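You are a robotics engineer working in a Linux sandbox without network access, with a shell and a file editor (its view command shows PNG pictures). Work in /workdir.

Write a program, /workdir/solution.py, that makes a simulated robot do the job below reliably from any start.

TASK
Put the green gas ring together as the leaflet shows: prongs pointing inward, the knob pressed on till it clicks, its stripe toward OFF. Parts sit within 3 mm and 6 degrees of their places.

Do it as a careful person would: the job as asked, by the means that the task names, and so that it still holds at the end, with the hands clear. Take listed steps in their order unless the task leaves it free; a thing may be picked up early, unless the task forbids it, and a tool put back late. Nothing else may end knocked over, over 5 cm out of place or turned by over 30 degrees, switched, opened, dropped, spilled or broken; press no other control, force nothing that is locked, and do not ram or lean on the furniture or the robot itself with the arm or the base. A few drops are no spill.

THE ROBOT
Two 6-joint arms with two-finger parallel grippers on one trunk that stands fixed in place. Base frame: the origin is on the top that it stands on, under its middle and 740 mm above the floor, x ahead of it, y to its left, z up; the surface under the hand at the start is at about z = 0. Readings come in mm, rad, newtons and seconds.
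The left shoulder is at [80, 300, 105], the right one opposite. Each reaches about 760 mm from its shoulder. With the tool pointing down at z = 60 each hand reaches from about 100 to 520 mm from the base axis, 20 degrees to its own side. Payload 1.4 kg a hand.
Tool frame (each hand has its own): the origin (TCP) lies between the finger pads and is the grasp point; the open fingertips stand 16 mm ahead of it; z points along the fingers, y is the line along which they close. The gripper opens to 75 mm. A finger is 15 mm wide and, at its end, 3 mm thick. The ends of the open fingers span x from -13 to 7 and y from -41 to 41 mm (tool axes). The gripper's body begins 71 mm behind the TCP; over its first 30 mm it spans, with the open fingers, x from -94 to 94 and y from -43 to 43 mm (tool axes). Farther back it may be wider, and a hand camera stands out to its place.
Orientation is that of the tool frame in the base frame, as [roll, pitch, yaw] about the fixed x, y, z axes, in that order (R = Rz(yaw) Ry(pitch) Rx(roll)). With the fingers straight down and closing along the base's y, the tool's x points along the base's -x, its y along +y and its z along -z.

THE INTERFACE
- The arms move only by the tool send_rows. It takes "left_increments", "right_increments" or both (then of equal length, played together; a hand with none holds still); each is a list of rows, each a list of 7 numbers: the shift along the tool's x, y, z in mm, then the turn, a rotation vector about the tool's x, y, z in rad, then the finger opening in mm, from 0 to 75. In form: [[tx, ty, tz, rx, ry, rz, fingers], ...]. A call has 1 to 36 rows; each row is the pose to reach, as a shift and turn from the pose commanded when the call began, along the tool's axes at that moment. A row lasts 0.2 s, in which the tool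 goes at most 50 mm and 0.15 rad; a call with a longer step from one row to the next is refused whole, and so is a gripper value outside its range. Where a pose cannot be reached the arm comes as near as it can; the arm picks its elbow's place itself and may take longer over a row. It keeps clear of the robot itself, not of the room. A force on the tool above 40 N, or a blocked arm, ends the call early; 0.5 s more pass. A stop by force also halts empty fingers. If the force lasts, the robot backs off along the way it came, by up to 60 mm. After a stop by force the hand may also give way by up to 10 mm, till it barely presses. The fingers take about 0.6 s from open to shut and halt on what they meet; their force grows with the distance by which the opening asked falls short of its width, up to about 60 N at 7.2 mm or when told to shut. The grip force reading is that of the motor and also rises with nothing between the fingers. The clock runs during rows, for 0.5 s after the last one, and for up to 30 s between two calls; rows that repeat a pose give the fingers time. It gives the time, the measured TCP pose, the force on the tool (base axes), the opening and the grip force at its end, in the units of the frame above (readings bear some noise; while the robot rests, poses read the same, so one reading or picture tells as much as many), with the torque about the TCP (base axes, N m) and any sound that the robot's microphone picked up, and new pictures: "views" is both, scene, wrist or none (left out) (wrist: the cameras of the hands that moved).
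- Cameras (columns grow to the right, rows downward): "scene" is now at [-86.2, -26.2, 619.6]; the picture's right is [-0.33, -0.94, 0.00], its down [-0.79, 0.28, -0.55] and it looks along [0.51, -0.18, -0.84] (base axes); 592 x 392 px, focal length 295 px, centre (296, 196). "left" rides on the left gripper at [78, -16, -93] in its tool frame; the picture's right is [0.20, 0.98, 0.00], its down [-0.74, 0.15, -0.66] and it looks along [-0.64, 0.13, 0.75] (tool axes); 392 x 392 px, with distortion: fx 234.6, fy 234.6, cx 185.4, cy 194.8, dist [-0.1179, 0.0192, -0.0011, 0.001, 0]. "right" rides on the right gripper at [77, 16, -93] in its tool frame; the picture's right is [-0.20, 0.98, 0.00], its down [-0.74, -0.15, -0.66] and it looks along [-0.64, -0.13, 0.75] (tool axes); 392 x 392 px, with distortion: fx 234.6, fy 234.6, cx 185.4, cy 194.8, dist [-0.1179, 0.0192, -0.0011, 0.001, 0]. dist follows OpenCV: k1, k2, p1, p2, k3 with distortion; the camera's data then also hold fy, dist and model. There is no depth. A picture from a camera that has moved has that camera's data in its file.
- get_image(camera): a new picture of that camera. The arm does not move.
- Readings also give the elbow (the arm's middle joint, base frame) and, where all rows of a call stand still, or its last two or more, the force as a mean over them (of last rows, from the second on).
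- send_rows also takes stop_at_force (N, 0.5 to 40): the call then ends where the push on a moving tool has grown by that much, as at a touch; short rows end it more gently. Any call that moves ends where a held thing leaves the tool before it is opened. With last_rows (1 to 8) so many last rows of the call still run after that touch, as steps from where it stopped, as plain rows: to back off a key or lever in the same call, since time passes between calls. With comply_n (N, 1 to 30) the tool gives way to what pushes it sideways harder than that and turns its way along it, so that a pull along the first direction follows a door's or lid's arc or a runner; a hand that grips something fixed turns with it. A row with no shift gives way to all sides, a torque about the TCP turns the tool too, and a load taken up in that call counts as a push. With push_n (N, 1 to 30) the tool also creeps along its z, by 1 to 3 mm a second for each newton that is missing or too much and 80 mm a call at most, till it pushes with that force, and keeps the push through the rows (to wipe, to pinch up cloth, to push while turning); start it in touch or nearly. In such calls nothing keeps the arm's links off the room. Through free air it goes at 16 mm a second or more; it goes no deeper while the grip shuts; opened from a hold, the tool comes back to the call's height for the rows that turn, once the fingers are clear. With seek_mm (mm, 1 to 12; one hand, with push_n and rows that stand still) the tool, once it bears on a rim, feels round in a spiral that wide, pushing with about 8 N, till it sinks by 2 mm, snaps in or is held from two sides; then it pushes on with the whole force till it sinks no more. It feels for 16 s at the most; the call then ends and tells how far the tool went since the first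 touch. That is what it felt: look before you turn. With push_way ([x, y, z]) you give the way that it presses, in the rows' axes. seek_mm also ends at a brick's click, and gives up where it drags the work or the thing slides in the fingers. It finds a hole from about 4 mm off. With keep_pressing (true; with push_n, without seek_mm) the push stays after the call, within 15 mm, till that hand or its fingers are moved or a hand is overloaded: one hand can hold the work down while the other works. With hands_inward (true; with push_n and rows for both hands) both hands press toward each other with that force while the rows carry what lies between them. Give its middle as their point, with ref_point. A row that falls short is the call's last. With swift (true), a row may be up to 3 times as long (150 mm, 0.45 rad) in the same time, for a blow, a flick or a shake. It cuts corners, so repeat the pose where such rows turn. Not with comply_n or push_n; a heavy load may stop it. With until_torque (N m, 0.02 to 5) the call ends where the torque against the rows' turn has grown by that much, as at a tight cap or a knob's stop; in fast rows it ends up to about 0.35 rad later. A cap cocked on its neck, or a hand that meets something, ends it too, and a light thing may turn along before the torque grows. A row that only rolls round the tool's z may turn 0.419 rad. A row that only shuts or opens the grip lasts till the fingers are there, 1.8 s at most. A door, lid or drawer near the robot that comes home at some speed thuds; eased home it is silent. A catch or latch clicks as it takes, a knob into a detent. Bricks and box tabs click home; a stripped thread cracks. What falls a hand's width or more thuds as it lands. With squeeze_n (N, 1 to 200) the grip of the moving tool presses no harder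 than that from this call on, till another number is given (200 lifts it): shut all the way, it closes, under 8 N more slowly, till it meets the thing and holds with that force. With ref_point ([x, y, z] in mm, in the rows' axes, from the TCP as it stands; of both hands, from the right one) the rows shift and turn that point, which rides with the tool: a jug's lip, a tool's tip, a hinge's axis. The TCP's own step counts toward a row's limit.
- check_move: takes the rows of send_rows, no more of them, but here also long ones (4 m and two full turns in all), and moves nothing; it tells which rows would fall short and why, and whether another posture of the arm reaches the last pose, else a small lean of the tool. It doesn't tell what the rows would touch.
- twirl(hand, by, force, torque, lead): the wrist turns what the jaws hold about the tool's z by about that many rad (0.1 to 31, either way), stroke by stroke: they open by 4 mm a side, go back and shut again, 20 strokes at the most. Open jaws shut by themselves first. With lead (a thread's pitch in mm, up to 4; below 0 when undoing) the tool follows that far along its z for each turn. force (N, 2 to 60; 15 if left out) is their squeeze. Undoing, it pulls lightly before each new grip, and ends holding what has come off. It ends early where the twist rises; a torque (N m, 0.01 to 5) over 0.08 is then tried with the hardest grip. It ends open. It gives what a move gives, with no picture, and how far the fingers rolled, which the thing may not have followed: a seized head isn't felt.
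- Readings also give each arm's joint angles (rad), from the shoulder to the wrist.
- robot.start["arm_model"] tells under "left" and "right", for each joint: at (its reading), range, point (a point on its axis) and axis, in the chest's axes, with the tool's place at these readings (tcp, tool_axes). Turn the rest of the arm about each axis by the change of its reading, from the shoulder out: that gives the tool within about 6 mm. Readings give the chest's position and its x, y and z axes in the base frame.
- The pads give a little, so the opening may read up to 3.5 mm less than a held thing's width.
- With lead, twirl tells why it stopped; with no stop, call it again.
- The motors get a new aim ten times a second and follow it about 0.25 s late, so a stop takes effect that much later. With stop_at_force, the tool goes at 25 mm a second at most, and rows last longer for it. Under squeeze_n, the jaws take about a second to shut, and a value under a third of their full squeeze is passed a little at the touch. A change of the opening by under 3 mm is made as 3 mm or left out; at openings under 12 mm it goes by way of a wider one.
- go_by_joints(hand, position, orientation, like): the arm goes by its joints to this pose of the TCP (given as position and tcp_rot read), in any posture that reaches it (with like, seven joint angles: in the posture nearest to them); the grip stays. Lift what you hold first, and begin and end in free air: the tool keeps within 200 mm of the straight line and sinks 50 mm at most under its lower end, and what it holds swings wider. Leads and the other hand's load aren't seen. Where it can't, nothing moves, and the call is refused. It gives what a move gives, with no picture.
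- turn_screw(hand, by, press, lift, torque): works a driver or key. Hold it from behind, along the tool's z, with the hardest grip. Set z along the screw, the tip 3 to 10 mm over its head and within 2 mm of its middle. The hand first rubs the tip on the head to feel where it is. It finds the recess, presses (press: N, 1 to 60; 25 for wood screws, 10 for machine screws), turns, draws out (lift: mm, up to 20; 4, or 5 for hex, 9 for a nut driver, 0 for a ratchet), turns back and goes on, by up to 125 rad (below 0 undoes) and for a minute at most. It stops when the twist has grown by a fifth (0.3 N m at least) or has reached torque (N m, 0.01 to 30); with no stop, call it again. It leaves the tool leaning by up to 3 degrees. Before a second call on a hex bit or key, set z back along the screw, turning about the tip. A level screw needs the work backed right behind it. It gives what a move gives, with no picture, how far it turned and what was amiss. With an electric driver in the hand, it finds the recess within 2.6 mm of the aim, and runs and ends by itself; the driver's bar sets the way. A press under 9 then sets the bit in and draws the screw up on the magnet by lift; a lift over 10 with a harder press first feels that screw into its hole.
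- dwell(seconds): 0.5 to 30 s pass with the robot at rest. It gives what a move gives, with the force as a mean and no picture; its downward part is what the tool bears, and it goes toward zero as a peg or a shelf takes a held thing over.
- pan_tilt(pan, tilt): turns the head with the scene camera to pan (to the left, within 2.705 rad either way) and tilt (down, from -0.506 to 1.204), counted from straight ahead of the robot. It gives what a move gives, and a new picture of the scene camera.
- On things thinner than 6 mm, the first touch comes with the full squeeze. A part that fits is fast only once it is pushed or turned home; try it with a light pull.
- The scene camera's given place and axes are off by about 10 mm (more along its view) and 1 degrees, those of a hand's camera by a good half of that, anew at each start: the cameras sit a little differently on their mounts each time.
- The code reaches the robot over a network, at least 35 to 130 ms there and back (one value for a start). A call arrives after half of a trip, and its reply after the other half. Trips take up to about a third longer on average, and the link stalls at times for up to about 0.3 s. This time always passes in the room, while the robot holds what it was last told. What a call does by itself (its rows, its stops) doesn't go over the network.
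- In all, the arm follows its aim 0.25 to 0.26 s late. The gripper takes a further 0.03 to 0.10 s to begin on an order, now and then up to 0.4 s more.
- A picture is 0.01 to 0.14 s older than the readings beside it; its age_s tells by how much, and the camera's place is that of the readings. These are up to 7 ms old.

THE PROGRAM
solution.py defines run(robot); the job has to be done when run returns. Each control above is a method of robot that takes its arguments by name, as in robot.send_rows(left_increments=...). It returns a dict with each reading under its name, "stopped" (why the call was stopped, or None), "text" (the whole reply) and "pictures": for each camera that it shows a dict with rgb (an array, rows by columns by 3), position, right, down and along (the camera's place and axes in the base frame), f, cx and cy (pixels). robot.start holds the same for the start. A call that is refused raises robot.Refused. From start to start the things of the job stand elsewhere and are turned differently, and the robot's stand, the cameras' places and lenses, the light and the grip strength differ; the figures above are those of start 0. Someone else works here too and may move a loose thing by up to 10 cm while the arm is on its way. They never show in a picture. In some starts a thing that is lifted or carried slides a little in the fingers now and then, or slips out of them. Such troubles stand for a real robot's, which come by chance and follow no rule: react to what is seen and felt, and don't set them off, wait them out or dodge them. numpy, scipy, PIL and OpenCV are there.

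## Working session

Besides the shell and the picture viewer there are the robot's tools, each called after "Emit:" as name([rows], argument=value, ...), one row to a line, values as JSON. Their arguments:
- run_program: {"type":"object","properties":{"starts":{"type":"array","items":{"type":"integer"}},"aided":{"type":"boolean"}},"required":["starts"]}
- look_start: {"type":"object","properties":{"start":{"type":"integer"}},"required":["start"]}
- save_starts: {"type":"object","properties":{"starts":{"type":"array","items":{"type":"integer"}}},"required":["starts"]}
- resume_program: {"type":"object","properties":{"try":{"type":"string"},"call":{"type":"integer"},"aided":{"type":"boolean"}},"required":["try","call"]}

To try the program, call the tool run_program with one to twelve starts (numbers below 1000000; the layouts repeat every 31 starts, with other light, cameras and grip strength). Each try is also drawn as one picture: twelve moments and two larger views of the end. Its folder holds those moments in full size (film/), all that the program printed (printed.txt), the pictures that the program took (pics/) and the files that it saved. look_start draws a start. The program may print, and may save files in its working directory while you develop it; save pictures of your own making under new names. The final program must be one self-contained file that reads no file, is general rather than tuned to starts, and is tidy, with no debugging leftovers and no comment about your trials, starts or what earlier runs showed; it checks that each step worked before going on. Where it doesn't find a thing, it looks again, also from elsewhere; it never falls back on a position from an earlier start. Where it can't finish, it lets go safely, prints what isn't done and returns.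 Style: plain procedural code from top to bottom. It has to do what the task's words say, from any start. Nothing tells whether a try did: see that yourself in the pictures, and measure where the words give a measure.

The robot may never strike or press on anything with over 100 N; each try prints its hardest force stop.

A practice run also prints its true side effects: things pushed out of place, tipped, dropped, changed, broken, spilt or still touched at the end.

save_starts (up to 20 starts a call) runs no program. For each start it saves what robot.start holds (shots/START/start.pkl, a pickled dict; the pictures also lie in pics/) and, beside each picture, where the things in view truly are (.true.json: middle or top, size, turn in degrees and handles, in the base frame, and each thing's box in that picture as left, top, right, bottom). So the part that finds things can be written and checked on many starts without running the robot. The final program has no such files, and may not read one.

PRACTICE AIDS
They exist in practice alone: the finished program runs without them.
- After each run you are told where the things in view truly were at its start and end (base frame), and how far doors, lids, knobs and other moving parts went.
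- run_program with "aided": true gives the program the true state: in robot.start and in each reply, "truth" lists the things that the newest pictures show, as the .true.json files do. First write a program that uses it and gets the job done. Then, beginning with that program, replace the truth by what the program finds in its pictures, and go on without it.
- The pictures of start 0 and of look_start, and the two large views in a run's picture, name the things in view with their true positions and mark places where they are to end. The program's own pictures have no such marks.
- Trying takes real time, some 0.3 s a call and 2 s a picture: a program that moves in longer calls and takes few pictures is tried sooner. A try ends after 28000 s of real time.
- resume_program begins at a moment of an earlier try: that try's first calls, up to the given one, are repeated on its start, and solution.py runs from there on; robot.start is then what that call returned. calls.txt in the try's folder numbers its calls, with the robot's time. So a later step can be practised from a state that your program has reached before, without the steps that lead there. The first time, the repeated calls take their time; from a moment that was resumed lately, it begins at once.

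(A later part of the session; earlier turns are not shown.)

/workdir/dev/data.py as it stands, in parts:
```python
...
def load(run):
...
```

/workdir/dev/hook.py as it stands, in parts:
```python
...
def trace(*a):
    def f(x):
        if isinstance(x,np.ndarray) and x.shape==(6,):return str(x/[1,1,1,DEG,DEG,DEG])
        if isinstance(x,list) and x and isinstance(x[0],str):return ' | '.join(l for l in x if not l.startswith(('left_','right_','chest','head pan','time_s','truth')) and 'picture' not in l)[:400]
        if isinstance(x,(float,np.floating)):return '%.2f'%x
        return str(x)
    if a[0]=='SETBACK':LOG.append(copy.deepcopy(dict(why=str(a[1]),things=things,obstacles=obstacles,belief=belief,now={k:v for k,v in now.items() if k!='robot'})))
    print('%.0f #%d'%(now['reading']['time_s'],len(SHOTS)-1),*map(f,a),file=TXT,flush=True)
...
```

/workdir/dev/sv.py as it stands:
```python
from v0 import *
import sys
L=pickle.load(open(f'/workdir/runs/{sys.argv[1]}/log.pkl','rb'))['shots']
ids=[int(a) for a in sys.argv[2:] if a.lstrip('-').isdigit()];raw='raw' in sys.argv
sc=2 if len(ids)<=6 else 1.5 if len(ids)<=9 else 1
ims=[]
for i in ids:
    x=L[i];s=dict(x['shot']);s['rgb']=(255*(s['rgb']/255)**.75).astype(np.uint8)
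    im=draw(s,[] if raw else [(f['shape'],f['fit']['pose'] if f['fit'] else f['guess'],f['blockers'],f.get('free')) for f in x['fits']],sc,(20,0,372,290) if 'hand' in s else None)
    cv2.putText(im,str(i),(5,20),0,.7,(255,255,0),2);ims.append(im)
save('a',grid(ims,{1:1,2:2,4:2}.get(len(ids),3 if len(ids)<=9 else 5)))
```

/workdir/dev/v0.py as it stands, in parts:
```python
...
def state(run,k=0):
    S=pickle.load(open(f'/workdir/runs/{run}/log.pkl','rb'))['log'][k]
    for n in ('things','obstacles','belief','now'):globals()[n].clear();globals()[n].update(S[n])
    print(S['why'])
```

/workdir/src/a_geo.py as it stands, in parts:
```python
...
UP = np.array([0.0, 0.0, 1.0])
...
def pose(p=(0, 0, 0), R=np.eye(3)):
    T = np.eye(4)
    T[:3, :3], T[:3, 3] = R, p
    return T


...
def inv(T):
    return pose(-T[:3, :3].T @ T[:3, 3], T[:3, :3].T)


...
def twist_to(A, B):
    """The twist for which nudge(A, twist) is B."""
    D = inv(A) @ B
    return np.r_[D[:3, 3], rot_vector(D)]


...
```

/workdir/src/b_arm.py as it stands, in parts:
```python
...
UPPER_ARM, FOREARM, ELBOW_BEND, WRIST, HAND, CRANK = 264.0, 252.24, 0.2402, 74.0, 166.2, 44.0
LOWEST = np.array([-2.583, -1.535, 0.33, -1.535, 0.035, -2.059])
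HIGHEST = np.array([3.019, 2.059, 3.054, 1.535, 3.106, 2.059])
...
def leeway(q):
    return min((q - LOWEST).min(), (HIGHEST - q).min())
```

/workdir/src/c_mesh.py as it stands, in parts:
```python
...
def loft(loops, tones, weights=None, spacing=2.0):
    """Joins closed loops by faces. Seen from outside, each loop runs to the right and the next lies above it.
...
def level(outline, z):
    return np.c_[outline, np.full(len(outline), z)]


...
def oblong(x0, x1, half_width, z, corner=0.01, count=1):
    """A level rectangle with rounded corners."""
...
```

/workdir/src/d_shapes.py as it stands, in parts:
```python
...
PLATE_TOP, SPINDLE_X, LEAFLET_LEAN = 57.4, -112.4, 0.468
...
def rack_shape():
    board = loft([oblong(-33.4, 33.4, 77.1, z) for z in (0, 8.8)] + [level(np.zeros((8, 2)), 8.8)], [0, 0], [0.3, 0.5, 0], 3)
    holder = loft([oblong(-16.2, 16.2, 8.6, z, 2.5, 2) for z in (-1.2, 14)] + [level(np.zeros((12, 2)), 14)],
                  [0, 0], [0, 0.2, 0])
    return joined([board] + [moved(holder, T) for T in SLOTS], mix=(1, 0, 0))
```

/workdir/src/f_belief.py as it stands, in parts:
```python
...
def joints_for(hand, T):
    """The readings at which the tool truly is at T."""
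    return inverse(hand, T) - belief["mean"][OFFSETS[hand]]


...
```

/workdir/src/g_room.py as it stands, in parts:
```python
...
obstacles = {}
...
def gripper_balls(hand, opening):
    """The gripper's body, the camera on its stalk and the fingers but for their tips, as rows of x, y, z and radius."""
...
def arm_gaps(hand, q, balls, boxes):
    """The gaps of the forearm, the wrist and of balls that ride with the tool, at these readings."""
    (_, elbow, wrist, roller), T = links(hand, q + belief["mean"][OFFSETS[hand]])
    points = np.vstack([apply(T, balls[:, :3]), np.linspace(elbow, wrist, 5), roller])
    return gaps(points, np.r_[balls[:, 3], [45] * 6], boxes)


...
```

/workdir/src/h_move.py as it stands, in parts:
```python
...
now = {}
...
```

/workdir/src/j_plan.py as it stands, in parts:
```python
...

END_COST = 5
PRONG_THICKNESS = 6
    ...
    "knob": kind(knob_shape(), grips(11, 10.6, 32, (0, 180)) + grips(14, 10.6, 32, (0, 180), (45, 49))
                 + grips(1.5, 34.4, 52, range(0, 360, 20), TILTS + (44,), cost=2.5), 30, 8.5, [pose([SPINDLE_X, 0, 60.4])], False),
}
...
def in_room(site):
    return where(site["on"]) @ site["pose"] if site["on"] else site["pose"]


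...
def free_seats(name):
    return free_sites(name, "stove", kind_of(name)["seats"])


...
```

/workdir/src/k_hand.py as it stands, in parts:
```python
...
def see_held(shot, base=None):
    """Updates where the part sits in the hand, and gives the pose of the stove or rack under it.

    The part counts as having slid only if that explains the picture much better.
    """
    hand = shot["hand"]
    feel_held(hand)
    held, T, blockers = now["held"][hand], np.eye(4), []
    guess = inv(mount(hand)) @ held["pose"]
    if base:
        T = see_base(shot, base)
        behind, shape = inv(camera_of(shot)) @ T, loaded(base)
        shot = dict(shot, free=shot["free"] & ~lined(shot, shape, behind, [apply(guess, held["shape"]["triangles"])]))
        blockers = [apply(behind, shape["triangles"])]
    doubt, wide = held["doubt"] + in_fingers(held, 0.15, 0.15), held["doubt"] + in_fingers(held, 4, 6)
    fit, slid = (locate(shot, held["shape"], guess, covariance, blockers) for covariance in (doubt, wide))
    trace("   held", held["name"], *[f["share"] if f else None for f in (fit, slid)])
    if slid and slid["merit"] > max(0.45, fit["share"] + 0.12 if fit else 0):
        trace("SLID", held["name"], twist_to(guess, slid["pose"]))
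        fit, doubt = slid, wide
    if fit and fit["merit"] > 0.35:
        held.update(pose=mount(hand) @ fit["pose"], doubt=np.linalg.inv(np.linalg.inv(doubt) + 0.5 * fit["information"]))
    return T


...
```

```bash
cd /workdir; grep -e 'TRUE dish' -e '#7 ' runs/017_start19/trace.txt | head -8;  grep -e '#5[2-8] ' runs/017_start19/trace.txt | grep -v settle | cut -c1-100 | tail -32; cd dev;  export OMP_NUM_THREADS=1 OPENBLAS_NUM_THREADS=1; python3 - <<'E'
import v0
from v0 import *
state('017_start13')
h='right';held=now['held'][h];name=held['name'];grip=dict(held['grip'],pose=inv(held['pose']))
print(twist_to(grip['pose'],held['grip']['pose']))
for site in free_seats(name):
    hold=in_room(site)@grip['pose'];q=joints_for(h,hold);names=list(obstacles)
    G=arm_gaps(h,q,gripper_balls(h,75),[obstacles[n] for n in names])
    print(q,leeway(q),leeway(joints_for(h,pose(30*UP)@hold)),names[G.argmin()],G.min())
E
python3 sv.py 017_start19 7 53 54 55 57 58
```

```text
5 #-1 TRUE dish [308.0, 676.0, 10.0] 151.00 0
16 #-1 TRUE dish [308.0, 676.0, 10.0] 151.00 0
50 #7    fit 3712 0.04 0.04 423 [-0.26 -7.42  0.32 -0.07  0.05  0.25]
50 #7 SETBACK lost sight of the dish
54 #7 TRUE stove [312.0, 405.0, 37.0] -90.00 0
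54 #7 TRUE dish [289.0, 747.0, 10.0] 150.00 0
54 #7 TRUE rack [279.0, 197.0, 12.0] -112.00 0
457 #53    held prong 2 0.73 0.74
464 #54    true [ 5.7  1.3 30.3] [-0.7  1.   1.7] 5 61.40
464 #54    fit 14223 0.47 0.46 828 [-1.23 -0.43 -1.91 -0.1   0.34  0.14]
464 #54    fit 351 0.65 0.65 164 [-0.02 -0.26 -0.22  0.13 -0.03  0.28]
464 #54    fit 351 0.78 0.77 162 [-0.75 -5.63  1.26 -5.94  0.82 -0.35]
464 #54    held prong 2 0.65 0.78
464 #54 align prong 2 [-1.04  2.83 54.72 -0.06  0.12 -0.56]
469 #55    true [ 6.1  1.7 31.1] [-1.3  1.   1.2] 5 61.40
469 #55    fit 14223 0.50 0.48 792 [-0.78 -0.87 -1.77 -0.41  0.24  0.3 ]
469 #55    fit 351 0.71 0.71 135 [-0.02 -0.15 -0.07 -0.03 -0.01  0.09]
469 #55    fit 351 0.75 0.75 148 [-0.36 -2.34 -0.04 -1.94  0.3  -0.02]
469 #55    held prong 2 0.71 0.75
469 #55 align prong 2 [ 1.1   2.19 27.64  0.16 -0.67 -0.17]
482 #56    true [ 6.4  2.  31.2] [-1.9  1.   1.1] 5 61.10
482 #56    fit 14223 0.51 0.50 778 [-0.53 -1.51 -1.58 -0.5   0.21  0.25]
482 #56    fit 351 0.70 0.70 147 [-0.02 -0.12 -0.06 -0.04  0.02  0.05]
482 #56    fit 351 0.78 0.78 151 [-0.53 -3.88  0.53 -3.87  0.53 -0.38]
482 #56    held prong 2 0.70 0.78
482 #56 align prong 2 [ 0.94 -0.15 17.66 -0.11 -0.18  0.29]
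490 #57    true [ 5.7  2.1 30.6] [-1.6  1.4  1.8] 5 61.10
490 #57    fit 14223 0.51 0.49 791 [-0.61 -1.56 -1.65 -0.46  0.19  0.24]
490 #57    fit 351 0.70 0.70 151 [-0.   -0.13 -0.05 -0.04 -0.    0.05]
490 #57    fit 351 0.79 0.79 151 [-0.46 -3.49  0.45 -3.48  0.45 -0.38]
490 #57    held prong 2 0.70 0.79
490 #57 align prong 2 [ 0.05 -0.28 18.12 -0.08  0.06 -0.11]
508 #57 press left joints allow a turn about the tool's z of: [2.793, -1.396] | the left tool went s
509 #58    true [ 6.6  2.6 30.9] [-2.7  1.2  1.2] 8 61.10
509 #58    fit 14223 0.50 0.48 801 [-0.14 -1.47 -1.59 -0.39  0.21  0.16]
509 #58    fit 351 0.72 0.72 151 [-0.03 -0.32  0.06 -0.26  0.04 -0.03]
509 #58    fit 351 0.81 0.81 152 [-0.39 -2.84  0.68 -3.13  0.45 -0.5 ]
509 #58    held prong 2 0.72 0.81
509 #58 after prong 2 [-3.27 -3.95 13.92 -3.14  2.91 -0.93]
no way to carry the prong 3
[-0.23  0.07  0.15  0.01 -0.02 -0.01]
[ 0.89  1.13  0.24  1.81  1.16 -1.59] -0.2735054015968179 -0.316791470134971 ring -5.5208140836655675
[ 0.79  0.8   0.72  1.27  1.5  -0.1 ] 0.26790592411703096 -0.08978622724529081 cap 21.51935863659459
[ 1.07  1.14  0.24  2.18  1.48 -2.99] -0.931213943676255 -0.931213943676255 dish 19.304650744469626
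[1.01 0.73 0.83 1.66 1.92 1.68] -0.12480382449316751 -0.3258255678750286 cap 21.519358636594646
```

View /workdir/v/a.png

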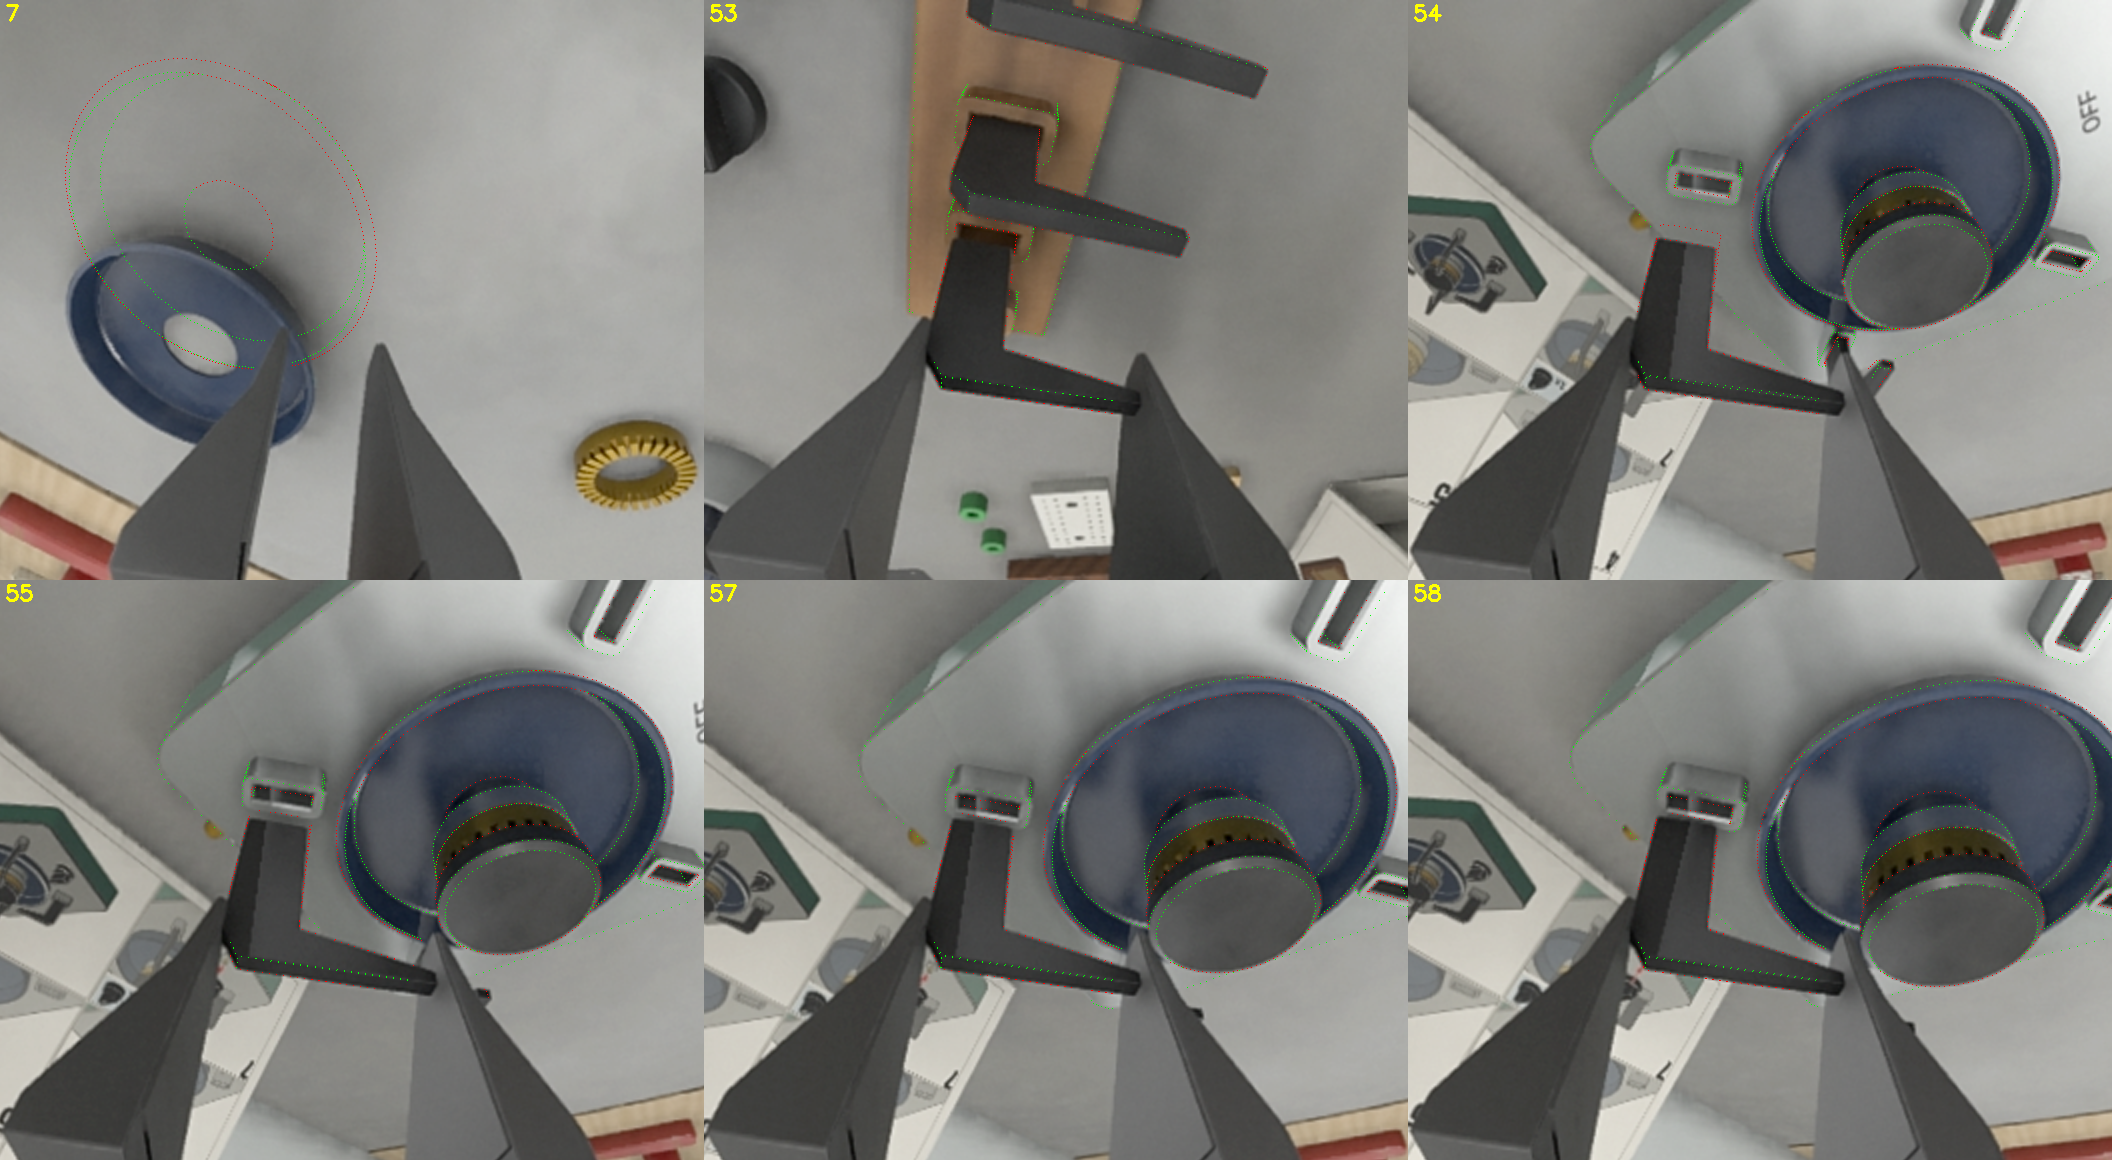

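```bash
cd /workdir; python3 - <<'E'
def rep(p,*pairs):
    s=open(p).read()
    for a,b in pairs:
        assert a in s,(p,a);s=s.replace(a,b)
    open(p,'w').write(s)
open('dev/ed.py','w').write('''def rep(p,*pairs):
    p='/workdir/'+p;s=open(p).read()
    for a,b in pairs:
        assert a in s,(p,a);s=s.replace(a,b)
    open(p,'w').write(s)
def cut(p,a,b,new):
    p='/workdir/'+p;s=open(p).read();i=s.index(a);j=s.index(b,i) if b else len(s)
    open(p,'w').write(s[:i]+new+s[j:])
''')
rep('src/b_arm.py',('''    return min((q - LOWEST).min(), (HIGHEST - q).min())''','''    """How far the joints are from their limits, and the arm from its full length."""
    return min((q - LOWEST).min(), (HIGHEST - q).min(), 1.7 * (1 - np.cos((q[2] - ELBOW_BEND) / 2)))'''))
rep('src/j_plan.py',('END_COST = 5','END_COST = 12'),('pose([SPINDLE_X, 0, 60.4])','pose([SPINDLE_X, 0, 59.5])'))
rep('src/k_hand.py',('''    if slid and slid["merit"] > max(0.45, fit["share"] + 0.12 if fit else 0):''','''    margin = 0.12 if held["grip"]["width"] == PRONG_THICKNESS else 0.02
    if slid and slid["merit"] > max(0.45, fit["share"] + margin if fit else 0):'''))
rep('src/d_shapes.py',('''    holder = loft([oblong(-16.2, 16.2, 8.6, z, 2.5, 2) for z in (-1.2, 14)] + [level(np.zeros((12, 2)), 14)],
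                  [0, 0], [0, 0.2, 0])''','''    holder = loft([oblong(-16.2, 16.2, 8.6, z, 2.5, 2) for z in (-1.2, 14)]
                  + [oblong(-12, 12, 4, z, 0.3, 2) for z in (14, 0)], [0, 0, -1], [0, 0.2, 0.2, 0])'''))
E
python3 dev/build.py hook.py t2.py; cat > dev/sum.sh <<'E'
#!/bin/bash
# one compact line per event
for d in /workdir/runs/$1_*; do echo "== $(basename $d)"; grep -e LEG -e SLID -e SETBACK -e FAIL -e ' after ' -e heard -e 'STOP' $d/trace.txt | grep -v -e 'it sank' -e ' press ' | python3 -c "
import sys,re
out=''
for l in sys.stdin:
    w=l.split()
    if w[2]=='LEG':
        k=3+(w[3]=='prong');out+=' | %s%s%s%s%s'%(w[3][:2],w[k+1][0].upper(),w[k+3],'e' if w[k+4] in('62','34.40') else '','~' if w[-1]=='relay' else '')
    elif w[2]=='after':
        v=[float(x) for x in re.search(r'\[(.*)\]',l)[1].split()];out+=' %.0f'%v[2]+(w[1] if v[2]>3.5 or abs(v[0])+abs(v[1])>3 else '')
    elif w[2]=='SLID':
        v=[float(x) for x in re.search(r'\[(.*)\]',l)[1].split()]
        if max(map(abs,v))>2:out+=' S%s(%.0fmm,%.0fd)'%(w[1],sum(x*x for x in v[:3])**.5,sum(x*x for x in v[3:])**.5)
    elif w[2]=='SOUND':out+=' '+re.search(r'heard: (\w+)',l)[1]+w[1]
    else:out+=' <%s %s>'%(w[1],' '.join(w[2:])[:110])
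print(out)"; done
E
chmod +x dev/sum.sh
```

```text
1344 lines
```

Emit:
run_program(starts=[0,3,13,17,18,26], aided=true)

```text
start 0: the program ran to its end; ended at 906 s after 427 calls; force stops 0; side effects: none; picture: runs/018_start0/film.png
truly, at the start (base frame, mm): gas ring body middle [309.0, -187.0, 37.0], turned -96.0 degrees; enamel drip dish middle [394.0, 136.0, 10.0], turned -27.0 degrees; burner head middle [80.0, -64.0, 16.0], turned 1.0 degrees; brass flame ring middle [250.0, 65.0, 7.0], turned -77.0 degrees; burner cap middle [49.0, -499.0, 8.0], turned -176.0 degrees; iron pot prong middle [347.0, -394.0, 44.0], turned 154.0 degrees; iron pot prong middle [329.0, -430.0, 44.0], turned 154.0 degrees; iron pot prong middle [312.0, -466.0, 44.0], turned 154.0 degrees; iron pot prong middle [294.0, -502.0, 44.0], turned 154.0 degrees; gas ring knob middle [428.0, -455.0, 14.0], turned -112.0 degrees; rubber buffer middle [197.0, -655.0, 8.0], turned 90.0 degrees; rubber buffer middle [197.0, -720.0, 8.0], turned 90.0 degrees; drain plate middle [275.0, -685.0, 6.0], turned -90.0 degrees; wooden plunger middle [370.0, -685.0, 29.0], turned -90.0 degrees; support rack middle [303.0, -439.0, 12.0], turned -116.0 degrees; tofu press base middle [255.0, -885.0, 67.0], turned -90.0 degrees
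truly, at the end (base frame, mm): gas ring body middle [309.0, -187.0, 37.0], turned -96.0 degrees; enamel drip dish middle [318.0, -187.0, 66.0], turned -71.0 degrees; burner head middle [317.0, -187.0, 77.0], turned -84.0 degrees; brass flame ring middle [317.0, -187.0, 93.0], turned -96.0 degrees; burner cap middle [317.0, -187.0, 102.0], turned -60.0 degrees; iron pot prong middle [360.0, -241.0, 90.0], turned -51.0 degrees; iron pot prong middle [275.0, -134.0, 90.0], turned 129.0 degrees; iron pot prong middle [264.0, -230.0, 90.0], turned -141.0 degrees; iron pot prong middle [370.0, -145.0, 90.0], turned 38.0 degrees; gas ring knob middle [206.0, -175.0, 73.0], turned -94.0 degrees; support rack middle [302.0, -439.0, 12.0], turned -116.0 degrees; rubber buffer middle [197.0, -655.0, 8.0], turned 90.0 degrees; drain plate middle [275.0, -685.0, 6.0], turned -90.0 degrees; rubber buffer middle [197.0, -720.0, 8.0], turned 90.0 degrees; wooden plunger middle [370.0, -685.0, 29.0], turned -90.0 degrees; leaflet middle [554.0, 700.0, 133.0], turned -90.0 degrees
lost sight of the dish

start 3: the program ran to its end; ended at 112 s after 90 calls; force stops 0; side effects: gr bowl is still touched; picture: runs/018_start3/film.png
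truly, at the start (base frame, mm): gas ring body middle [331.0, 110.0, 37.0], turned -96.0 degrees; enamel drip dish middle [413.0, 429.0, 10.0], turned -134.0 degrees; burner head middle [243.0, 321.0, 16.0], turned 0.0 degrees; brass flame ring middle [160.0, 298.0, 7.0], turned -14.0 degrees; burner cap middle [163.0, -98.0, 8.0], turned -157.0 degrees; iron pot prong middle [309.0, -92.0, 44.0], turned -155.0 degrees; iron pot prong middle [325.0, -128.0, 44.0], turned -155.0 degrees; iron pot prong middle [342.0, -165.0, 44.0], turned -155.0 degrees; iron pot prong middle [359.0, -201.0, 44.0], turned -155.0 degrees; gas ring knob middle [450.0, -138.0, 14.0], turned -106.0 degrees; wooden plunger middle [370.0, -385.0, 29.0], turned -90.0 degrees; drain plate middle [275.0, -385.0, 6.0], turned -90.0 degrees; support rack middle [316.0, -155.0, 12.0], turned -65.0 degrees; rubber buffer middle [197.0, -355.0, 8.0], turned 90.0 degrees; leaflet middle [605.0, 75.0, 133.0], turned -90.0 degrees; press bar middle [380.0, -585.0, 7.0], turned -90.0 degrees
truly, at the end (base frame, mm): gas ring body middle [241.0, 100.0, 37.0], turned -96.0 degrees; enamel drip dish middle [347.0, 114.0, 114.0], turned 169.0 degrees; burner head middle [243.0, 321.0, 16.0], turned 0.0 degrees; brass flame ring middle [160.0, 298.0, 7.0], turned -14.0 degrees; burner cap middle [163.0, -98.0, 8.0], turned -157.0 degrees; iron pot prong middle [309.0, -92.0, 44.0], turned -155.0 degrees; iron pot prong middle [325.0, -128.0, 44.0], turned -155.0 degrees; iron pot prong middle [342.0, -165.0, 44.0], turned -155.0 degrees; iron pot prong middle [359.0, -201.0, 44.0], turned -155.0 degrees; gas ring knob middle [450.0, -138.0, 14.0], turned -106.0 degrees; tofu press base middle [255.0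, -585.0, 67.0], turned -90.0 degrees; rubber buffer middle [197.0, -420.0, 8.0], turned 90.0 degrees; drain plate middle [275.0, -385.0, 6.0], turned -90.0 degrees; rubber buffer middle [197.0, -355.0, 8.0], turned 90.0 degrees; press bar middle [380.0, -585.0, 7.0], turned -90.0 degrees; wooden plunger middle [370.0, -385.0, 29.0], turned -90.0 degrees
lost sight of the stove
lost sight of the stove
lost sight of the stove
lost sight of the stove
FAIL gave up dish

start 13: the program ran to its end; ended at 963 s after 472 calls; force stops 0; side effects: none; picture: runs/018_start13/film.png
truly, at the start (base frame, mm): gas ring body middle [337.0, 111.0, 37.0], turned -84.0 degrees; enamel drip dish middle [382.0, 331.0, 10.0], turned -106.0 degrees; burner head middle [242.0, 337.0, 16.0], turned 88.0 degrees; brass flame ring middle [125.0, 427.0, 7.0], turned 58.0 degrees; burner cap middle [121.0, -52.0, 8.0], turned 27.0 degrees; iron pot prong middle [351.0, -60.0, 44.0], turned -163.0 degrees; iron pot prong middle [362.0, -98.0, 44.0], turned -163.0 degrees; iron pot prong middle [374.0, -137.0, 44.0], turned -163.0 degrees; iron pot prong middle [385.0, -175.0, 44.0], turned -163.0 degrees; gas ring knob middle [227.0, -225.0, 14.0], turned -107.0 degrees; wooden plunger middle [370.0, -385.0, 29.0], turned -90.0 degrees; drain plate middle [275.0, -385.0, 6.0], turned -90.0 degrees; support rack middle [349.0, -123.0, 12.0], turned -73.0 degrees; rubber buffer middle [197.0, -355.0, 8.0], turned 90.0 degrees; leaflet middle [616.0, 85.0, 133.0], turned -90.0 degrees; press bar middle [380.0, -585.0, 7.0], turned -90.0 degrees
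truly, at the end (base frame, mm): gas ring body middle [337.0, 111.0, 37.0], turned -84.0 degrees; enamel drip dish middle [345.0, 111.0, 66.0], turned -155.0 degrees; burner head middle [345.0, 111.0, 77.0], turned 39.0 degrees; brass flame ring middle [345.0, 111.0, 93.0], turned -94.0 degrees; burner cap middle [345.0, 110.0, 102.0], turned 85.0 degrees; iron pot prong middle [388.0, 164.0, 90.0], turned 51.0 degrees; iron pot prong middle [292.0, 154.0, 90.0], turned 141.0 degrees; iron pot prong middle [303.0, 59.0, 90.0], turned -129.0 degrees; iron pot prong middle [398.0, 69.0, 90.0], turned -38.0 degrees; gas ring knob middle [234.0, 100.0, 74.0], turned -82.0 degrees; tofu press base middle [255.0, -585.0, 67.0], turned -90.0 degrees; rubber buffer middle [197.0, -420.0, 8.0], turned 90.0 degrees; drain plate middle [275.0, -385.0, 6.0], turned -90.0 degrees; press bar middle [380.0, -585.0, 7.0], turned -90.0 degrees; rubber buffer middle [197.0, -355.0, 8.0], turned 90.0 degrees; wooden plunger middle [370.0, -385.0, 29.0], turned -90.0 degrees
the dish is not between the fingers
lost sight of the ring

start 17: the program ran to its end; ended at 27 s after 23 calls; force stops 0; side effects: none; picture: runs/018_start17/film.png
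truly, at the start (base frame, mm): gas ring body middle [361.0, -138.0, 37.0], turned -42.0 degrees; enamel drip dish middle [138.0, 113.0, 10.0], turned -142.0 degrees; burner head middle [263.0, 40.0, 16.0], turned -61.0 degrees; brass flame ring middle [184.0, -27.0, 7.0], turned -124.0 degrees; burner cap middle [395.0, -484.0, 8.0], turned -123.0 degrees; iron pot prong middle [534.0, -208.0, 44.0], turned -116.0 degrees; iron pot prong middle [570.0, -225.0, 44.0], turned -116.0 degrees; iron pot prong middle [606.0, -243.0, 44.0], turned -116.0 degrees; iron pot prong middle [642.0, -261.0, 44.0], turned -116.0 degrees; gas ring knob middle [379.0, -379.0, 14.0], turned -64.0 degrees; support rack middle [579.0, -252.0, 12.0], turned -26.0 degrees; rubber buffer middle [602.0, -536.0, 8.0], turned 135.0 degrees; leaflet middle [548.0, 49.0, 133.0], turned -42.0 degrees; drain plate middle [679.0, -502.0, 6.0], turned -45.0 degrees; wooden plunger middle [746.0, -435.0, 29.0], turned -45.0 degrees; rubber buffer middle [648.0, -582.0, 8.0], turned 135.0 degrees
truly, at the end (base frame, mm): gas ring body middle [361.0, -138.0, 37.0], turned -42.0 degrees; enamel drip dish middle [138.0, 113.0, 10.0], turned -142.0 degrees; burner head middle [263.0, 40.0, 16.0], turned -61.0 degrees; brass flame ring middle [184.0, -27.0, 7.0], turned -124.0 degrees; burner cap middle [395.0, -484.0, 8.0], turned -123.0 degrees; iron pot prong middle [534.0, -208.0, 44.0], turned -116.0 degrees; iron pot prong middle [570.0, -225.0, 44.0], turned -116.0 degrees; iron pot prong middle [606.0, -243.0, 44.0], turned -116.0 degrees; gas ring knob middle [379.0, -379.0, 14.0], turned -64.0 degrees; leaflet middle [-103.0, 674.0, 133.0], turned -45.0 degrees; rubber buffer middle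 [602.0, -536.0, 8.0], turned 135.0 degrees
FAIL the left arm was stopped: stopped in row 4 (left hand): the arm was blocked; the commanded pose is now the measured one

start 18: the program crashed; ended at 215 s after 112 calls; force stops 0; side effects: none; picture: runs/018_start18/film.png
truly, at the start (base frame, mm): gas ring body middle [260.0, 393.0, 37.0], turned -86.0 degrees; enamel drip dish middle [329.0, 737.0, 10.0], turned -56.0 degrees; burner head middle [68.0, 636.0, 16.0], turned 51.0 degrees; brass flame ring middle [203.0, 580.0, 7.0], turned -70.0 degrees; burner cap middle [132.0, 173.0, 8.0], turned -15.0 degrees; iron pot prong middle [357.0, 214.0, 44.0], turned 173.0 degrees; iron pot prong middle [352.0, 175.0, 44.0], turned 173.0 degrees; iron pot prong middle [347.0, 135.0, 44.0], turned 173.0 degrees; iron pot prong middle [341.0, 95.0, 44.0], turned 173.0 degrees; gas ring knob middle [440.0, 153.0, 14.0], turned 100.0 degrees; press bar middle [380.0, -285.0, 7.0], turned -90.0 degrees; leaflet middle [569.0, -285.0, 133.0], turned -90.0 degrees; tofu press base middle [255.0, -285.0, 67.0], turned -90.0 degrees; support rack middle [329.0, 157.0, 12.0], turned -97.0 degrees; long side board middle [335.0, -452.0, 40.0], turned -180.0 degrees; leaflet middle [579.0, 382.0, 133.0], turned -89.0 degrees
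truly, at the end (base frame, mm): gas ring body middle [260.0, 393.0, 37.0], turned -86.0 degrees; enamel drip dish middle [268.0, 394.0, 66.0], turned -1.0 degrees; burner head middle [268.0, 394.0, 77.0], turned -14.0 degrees; brass flame ring middle [203.0, 580.0, 7.0], turned -70.0 degrees; burner cap middle [132.0, 173.0, 8.0], turned -15.0 degrees; iron pot prong middle [357.0, 214.0, 44.0], turned 173.0 degrees; iron pot prong middle [352.0, 175.0, 44.0], turned 173.0 degrees; iron pot prong middle [347.0, 135.0, 44.0], turned 173.0 degrees; iron pot prong middle [341.0, 95.0, 44.0], turned 173.0 degrees; gas ring knob middle [440.0, 153.0, 14.0], turned 100.0 degrees; long side board middle [335.0, -494.0, 40.0], turned -180.0 degrees; long side board middle [335.0, -452.0, 40.0], turned -180.0 degrees; long board rack middle [335.0, -473.0, 10.0], turned -90.0 degrees; support rack middle [329.0, 157.0, 12.0], turned -97.0 degrees; tofu press base middle [255.0, -285.0, 67.0], turned -90.0 degrees; leaflet middle [579.0, 382.0, 133.0], turned -89.0 degrees
Traceback (most recent call last):
  File "solution.py", line 1318, in run
    site,lg=plan(n,goal)
            ~~~~^^^^^^^^
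  File "solution.py", line 980, in plan
    source, target = all_stances(name, things[name]), all_stances(name, goal)
                                       ~~~~~~^^^^^^
KeyError: 'ring'

start 26: the program ran to its end; ended at 29 s after 23 calls; force stops 0; side effects: none; picture: runs/018_start26/film.png
truly, at the start (base frame, mm): gas ring body middle [355.0, -157.0, 37.0], turned -45.0 degrees; enamel drip dish middle [199.0, -24.0, 10.0], turned 33.0 degrees; burner head middle [94.0, -127.0, 16.0], turned -155.0 degrees; brass flame ring middle [170.0, 144.0, 7.0], turned -101.0 degrees; burner cap middle [497.0, -487.0, 8.0], turned 161.0 degrees; iron pot prong middle [497.0, -253.0, 44.0], turned -150.0 degrees; iron pot prong middle [517.0, -288.0, 44.0], turned -150.0 degrees; iron pot prong middle [537.0, -322.0, 44.0], turned -150.0 degrees; iron pot prong middle [557.0, -357.0, 44.0], turned -150.0 degrees; gas ring knob middle [702.0, -248.0, 14.0], turned 66.0 degrees; leaflet middle [498.0, 112.0, 133.0], turned -52.0 degrees; rubber buffer middle [602.0, -536.0, 8.0], turned 135.0 degrees
truly, at the end (base frame, mm): gas ring body middle [355.0, -157.0, 37.0], turned -45.0 degrees; enamel drip dish middle [199.0, -24.0, 10.0], turned 33.0 degrees; burner head middle [94.0, -127.0, 16.0], turned -155.0 degrees; brass flame ring middle [170.0, 144.0, 7.0], turned -101.0 degrees; burner cap middle [497.0, -487.0, 8.0], turned 161.0 degrees; iron pot prong middle [497.0, -253.0, 44.0], turned -150.0 degrees; iron pot prong middle [517.0, -288.0, 44.0], turned -150.0 degrees; iron pot prong middle [537.0, -322.0, 44.0], turned -150.0 degrees; iron pot prong middle [557.0, -357.0, 44.0], turned -150.0 degrees; gas ring knob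 middle [702.0, -248.0, 14.0], turned 66.0 degrees; support rack middle [510.0, -315.0, 12.0], turned -60.0 degrees; leaflet middle [-103.0, 674.0, 133.0], turned -45.0 degrees; rubber buffer middle [602.0, -536.0, 8.0], turned 135.0 degrees
FAIL the left arm was stopped: stopped in row 4 (left hand): the arm was blocked; the commanded pose is now the measured one
```

```bash
cd /workdir; dev/sum.sh 018
```

```text
== 018_start0
 <#10 SETBACK lost sight of the dish> | diR8 2 | heR8 <#21 STOP None right hand out of reach, approached as far as the arm can: row 2 (row 2: the arm would meet the robo> 0 | riR8 2 | caR8 -0 | prR0~ -1 | prR16 -1 | prR0 -1 | prR0 0 | prR8 -0 | knR8 S#95(1mm,2d) -0
== 018_start13
 | diL8 <#13 SETBACK the dish is not between the fingers> | diL8 2 | heL8 0 <#33 SETBACK lost sight of the ring> | riL8 S#42(3mm,2d) 3 | caL8 -1 | prR16~ 1 | prL16 -1 | prL0 0 | prL39 1 | prR16 -0 | knR16 2
== 018_start17
 <#1 STOP stopped in row 4 (left hand): the arm was blocked; the commanded pose is now the measured one left joints> <#1 FAIL the left arm was stopped: stopped in row 4 (left hand): the arm was blocked; the commanded pose is now th>
== 018_start18
 | diL8 2 | heL8 2
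== 018_start26
 <#1 STOP stopped in row 4 (left hand): the arm was blocked; the commanded pose is now the measured one left joints> <#1 FAIL the left arm was stopped: stopped in row 4 (left hand): the arm was blocked; the commanded pose is now th>
== 018_start3
 <#2 SETBACK lost sight of the stove> <#3 SETBACK lost sight of the stove> <#4 SETBACK lost sight of the stove> <#7 SETBACK lost sight of the stove> <#8 SETBACK lost sight of the stove> <#9 SETBACK lost sight of the stove> | diL8 <#15 SETBACK lost sight of the stove> <#17 SETBACK lost sight of the stove> <#19 SETBACK lost sight of the stove> <#21 SETBACK lost sight of the stove> <#22 FAIL gave up dish>
```

View /workdir/runs/018_start17/film.png

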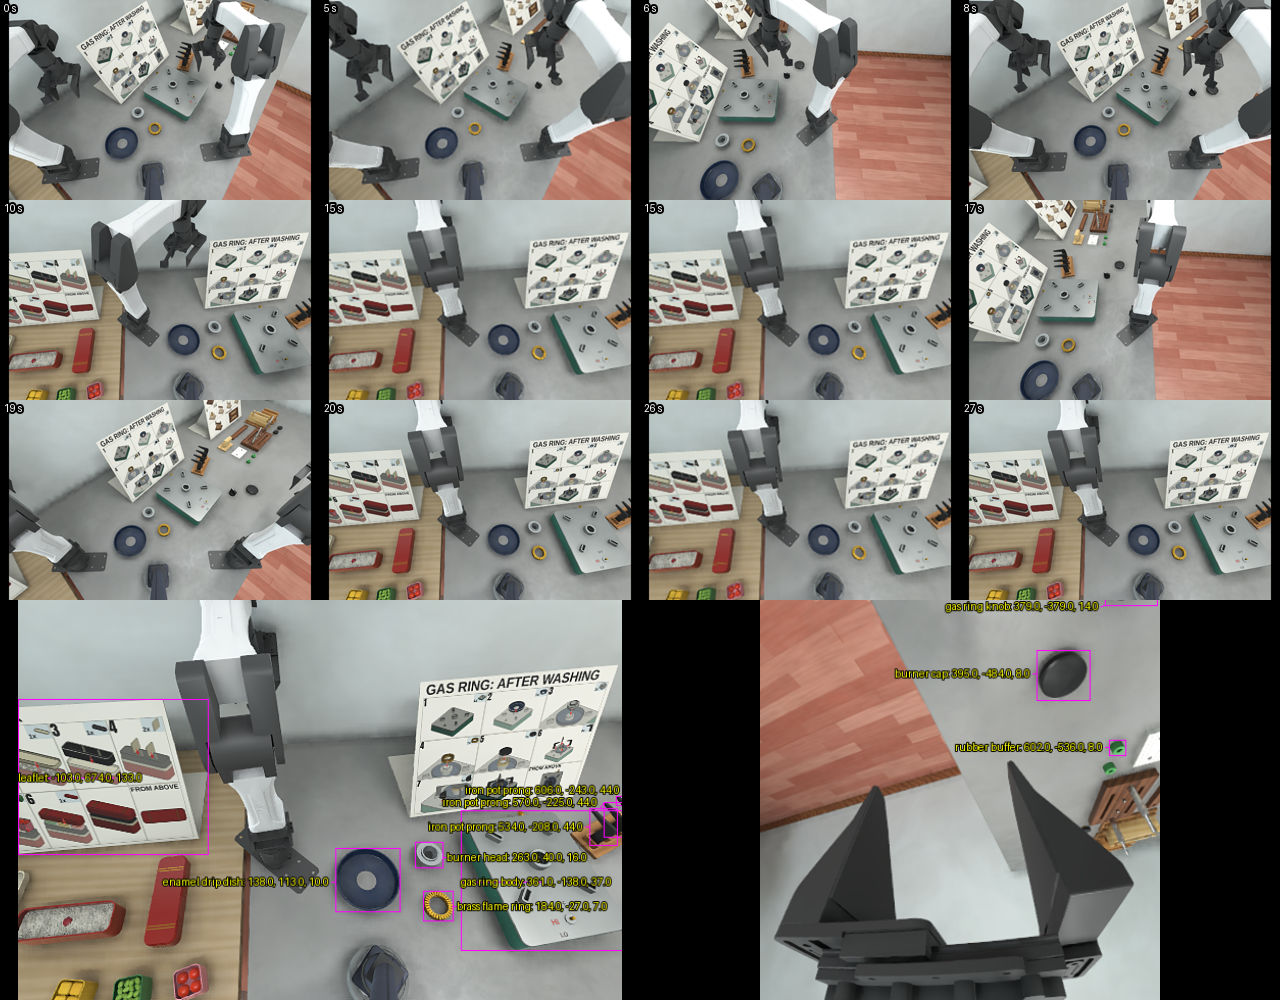

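```bash
cd /workdir; cat runs/018_start17/calls.txt | tr '\n' ';'; grep STOP runs/018_start17/trace.txt runs/018_start26/trace.txt| cut -c1-500; cd dev; python3 - <<'E'
from v0 import *
for s in (17,26,0,1,16,18,7):
    S=pickle.load(open(f'/workdir/shots/{s}/start.pkl','rb'));print(s,S['left_position'],S['left_joint angles'],S['right_position'],S['right_joint angles'],S['head pan, tilt'])
E
```

```text
1 0.8 s go_by_joints;2 0.8 s check_move;3 2.4 s send_rows;4 3.2 s go_by_joints;5 3.3 s check_move;6 5.0 s send_rows;7 6.5 s pan_tilt;8 8.0 s pan_tilt;9 9.5 s pan_tilt;10 9.6 s check_move;11 12.4 s send_rows;12 12.4 s check_move;13 15.2 s send_rows;14 17.2 s pan_tilt;15 18.7 s pan_tilt;16 20.3 s pan_tilt;17 22.0 s send_rows;18 22.2 s get_image;19 24.1 s send_rows;20 24.2 s get_image;21 24.6 s check_move;22 25.8 s send_rows;23 26.5 s go_by_joints;runs/018_start17/trace.txt:26 #1 STOP stopped in row 4 (left hand): the arm was blocked; the commanded pose is now the measured one left joints allow a turn about the tool's z of: [2.094, -2.094] | the left forearm leant on something, up to 12 N | stops so far: 1 | stopped in row 4 (left hand): the arm was blocked; the commanded pose is now the measured one
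runs/018_start26/trace.txt:28 #1 STOP stopped in row 4 (left hand): the arm was blocked; the commanded pose is now the measured one left joints allow a turn about the tool's z of: [2.094, -2.094] | the left forearm leant on something, up to 12 N | stops so far: 1 | stopped in row 4 (left hand): the arm was blocked; the commanded pose is now the measured one
17 [300.3, 295.7, 145.0] [0.01, 0.077, 0.0, 1.672, 1.424, 1.562, 0.01] [398.7, -294.9, 120.6] [0.009, 0.454, 0.0, 1.288, 1.419, 1.56, 0.01] [-0.115, 1.007]
26 [305.7, 295.2, 179.3] [0.01, -0.368, 0.0, 1.939, 1.073, 1.562, 0.012] [190.0, -628.8, 117.6] [-1.084, 0.382, 0.0, 1.396, 1.356, 1.573, -1.079] [-0.168, 1.007]
0 [392.0, 295.0, 117.4] [0.009, 0.438, 0.0, 1.325, 1.412, 1.56, 0.012] [191.7, -630.0, 117.5] [-1.084, 0.382, 0.0, 1.396, 1.349, 1.567, -1.077] [-0.34, 0.993]
1 [398.4, 295.0, 117.8] [0.009, 0.438, 0.0, 1.318, 1.391, 1.56, 0.01] [398.0, -294.4, 121.9] [0.009, 0.454, 0.0, 1.283, 1.428, 1.56, 0.016] [0.857, 0.885]
16 [398.3, 294.0, 116.3] [0.009, 0.436, 0.0, 1.328, 1.382, 1.557, 0.01] [398.9, -294.1, 121.0] [0.009, 0.454, 0.0, 1.285, 1.421, 1.557, 0.009] [0.719, 0.873]
18 [398.7, 294.3, 116.0] [0.009, 0.438, 0.0, 1.326, 1.382, 1.559, 0.01] [398.1, -294.6, 121.1] [0.009, 0.452, 0.0, 1.288, 1.421, 1.562, 0.019] [0.756, 1.012]
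7 [397.4, 294.7, 115.5] [0.009, 0.438, 0.0, 1.328, 1.386, 1.56, 0.012] [398.4, -294.7, 120.2] [0.009, 0.454, 0.0, 1.29, 1.419, 1.56, 0.012] [-0.084, 1.141]
```

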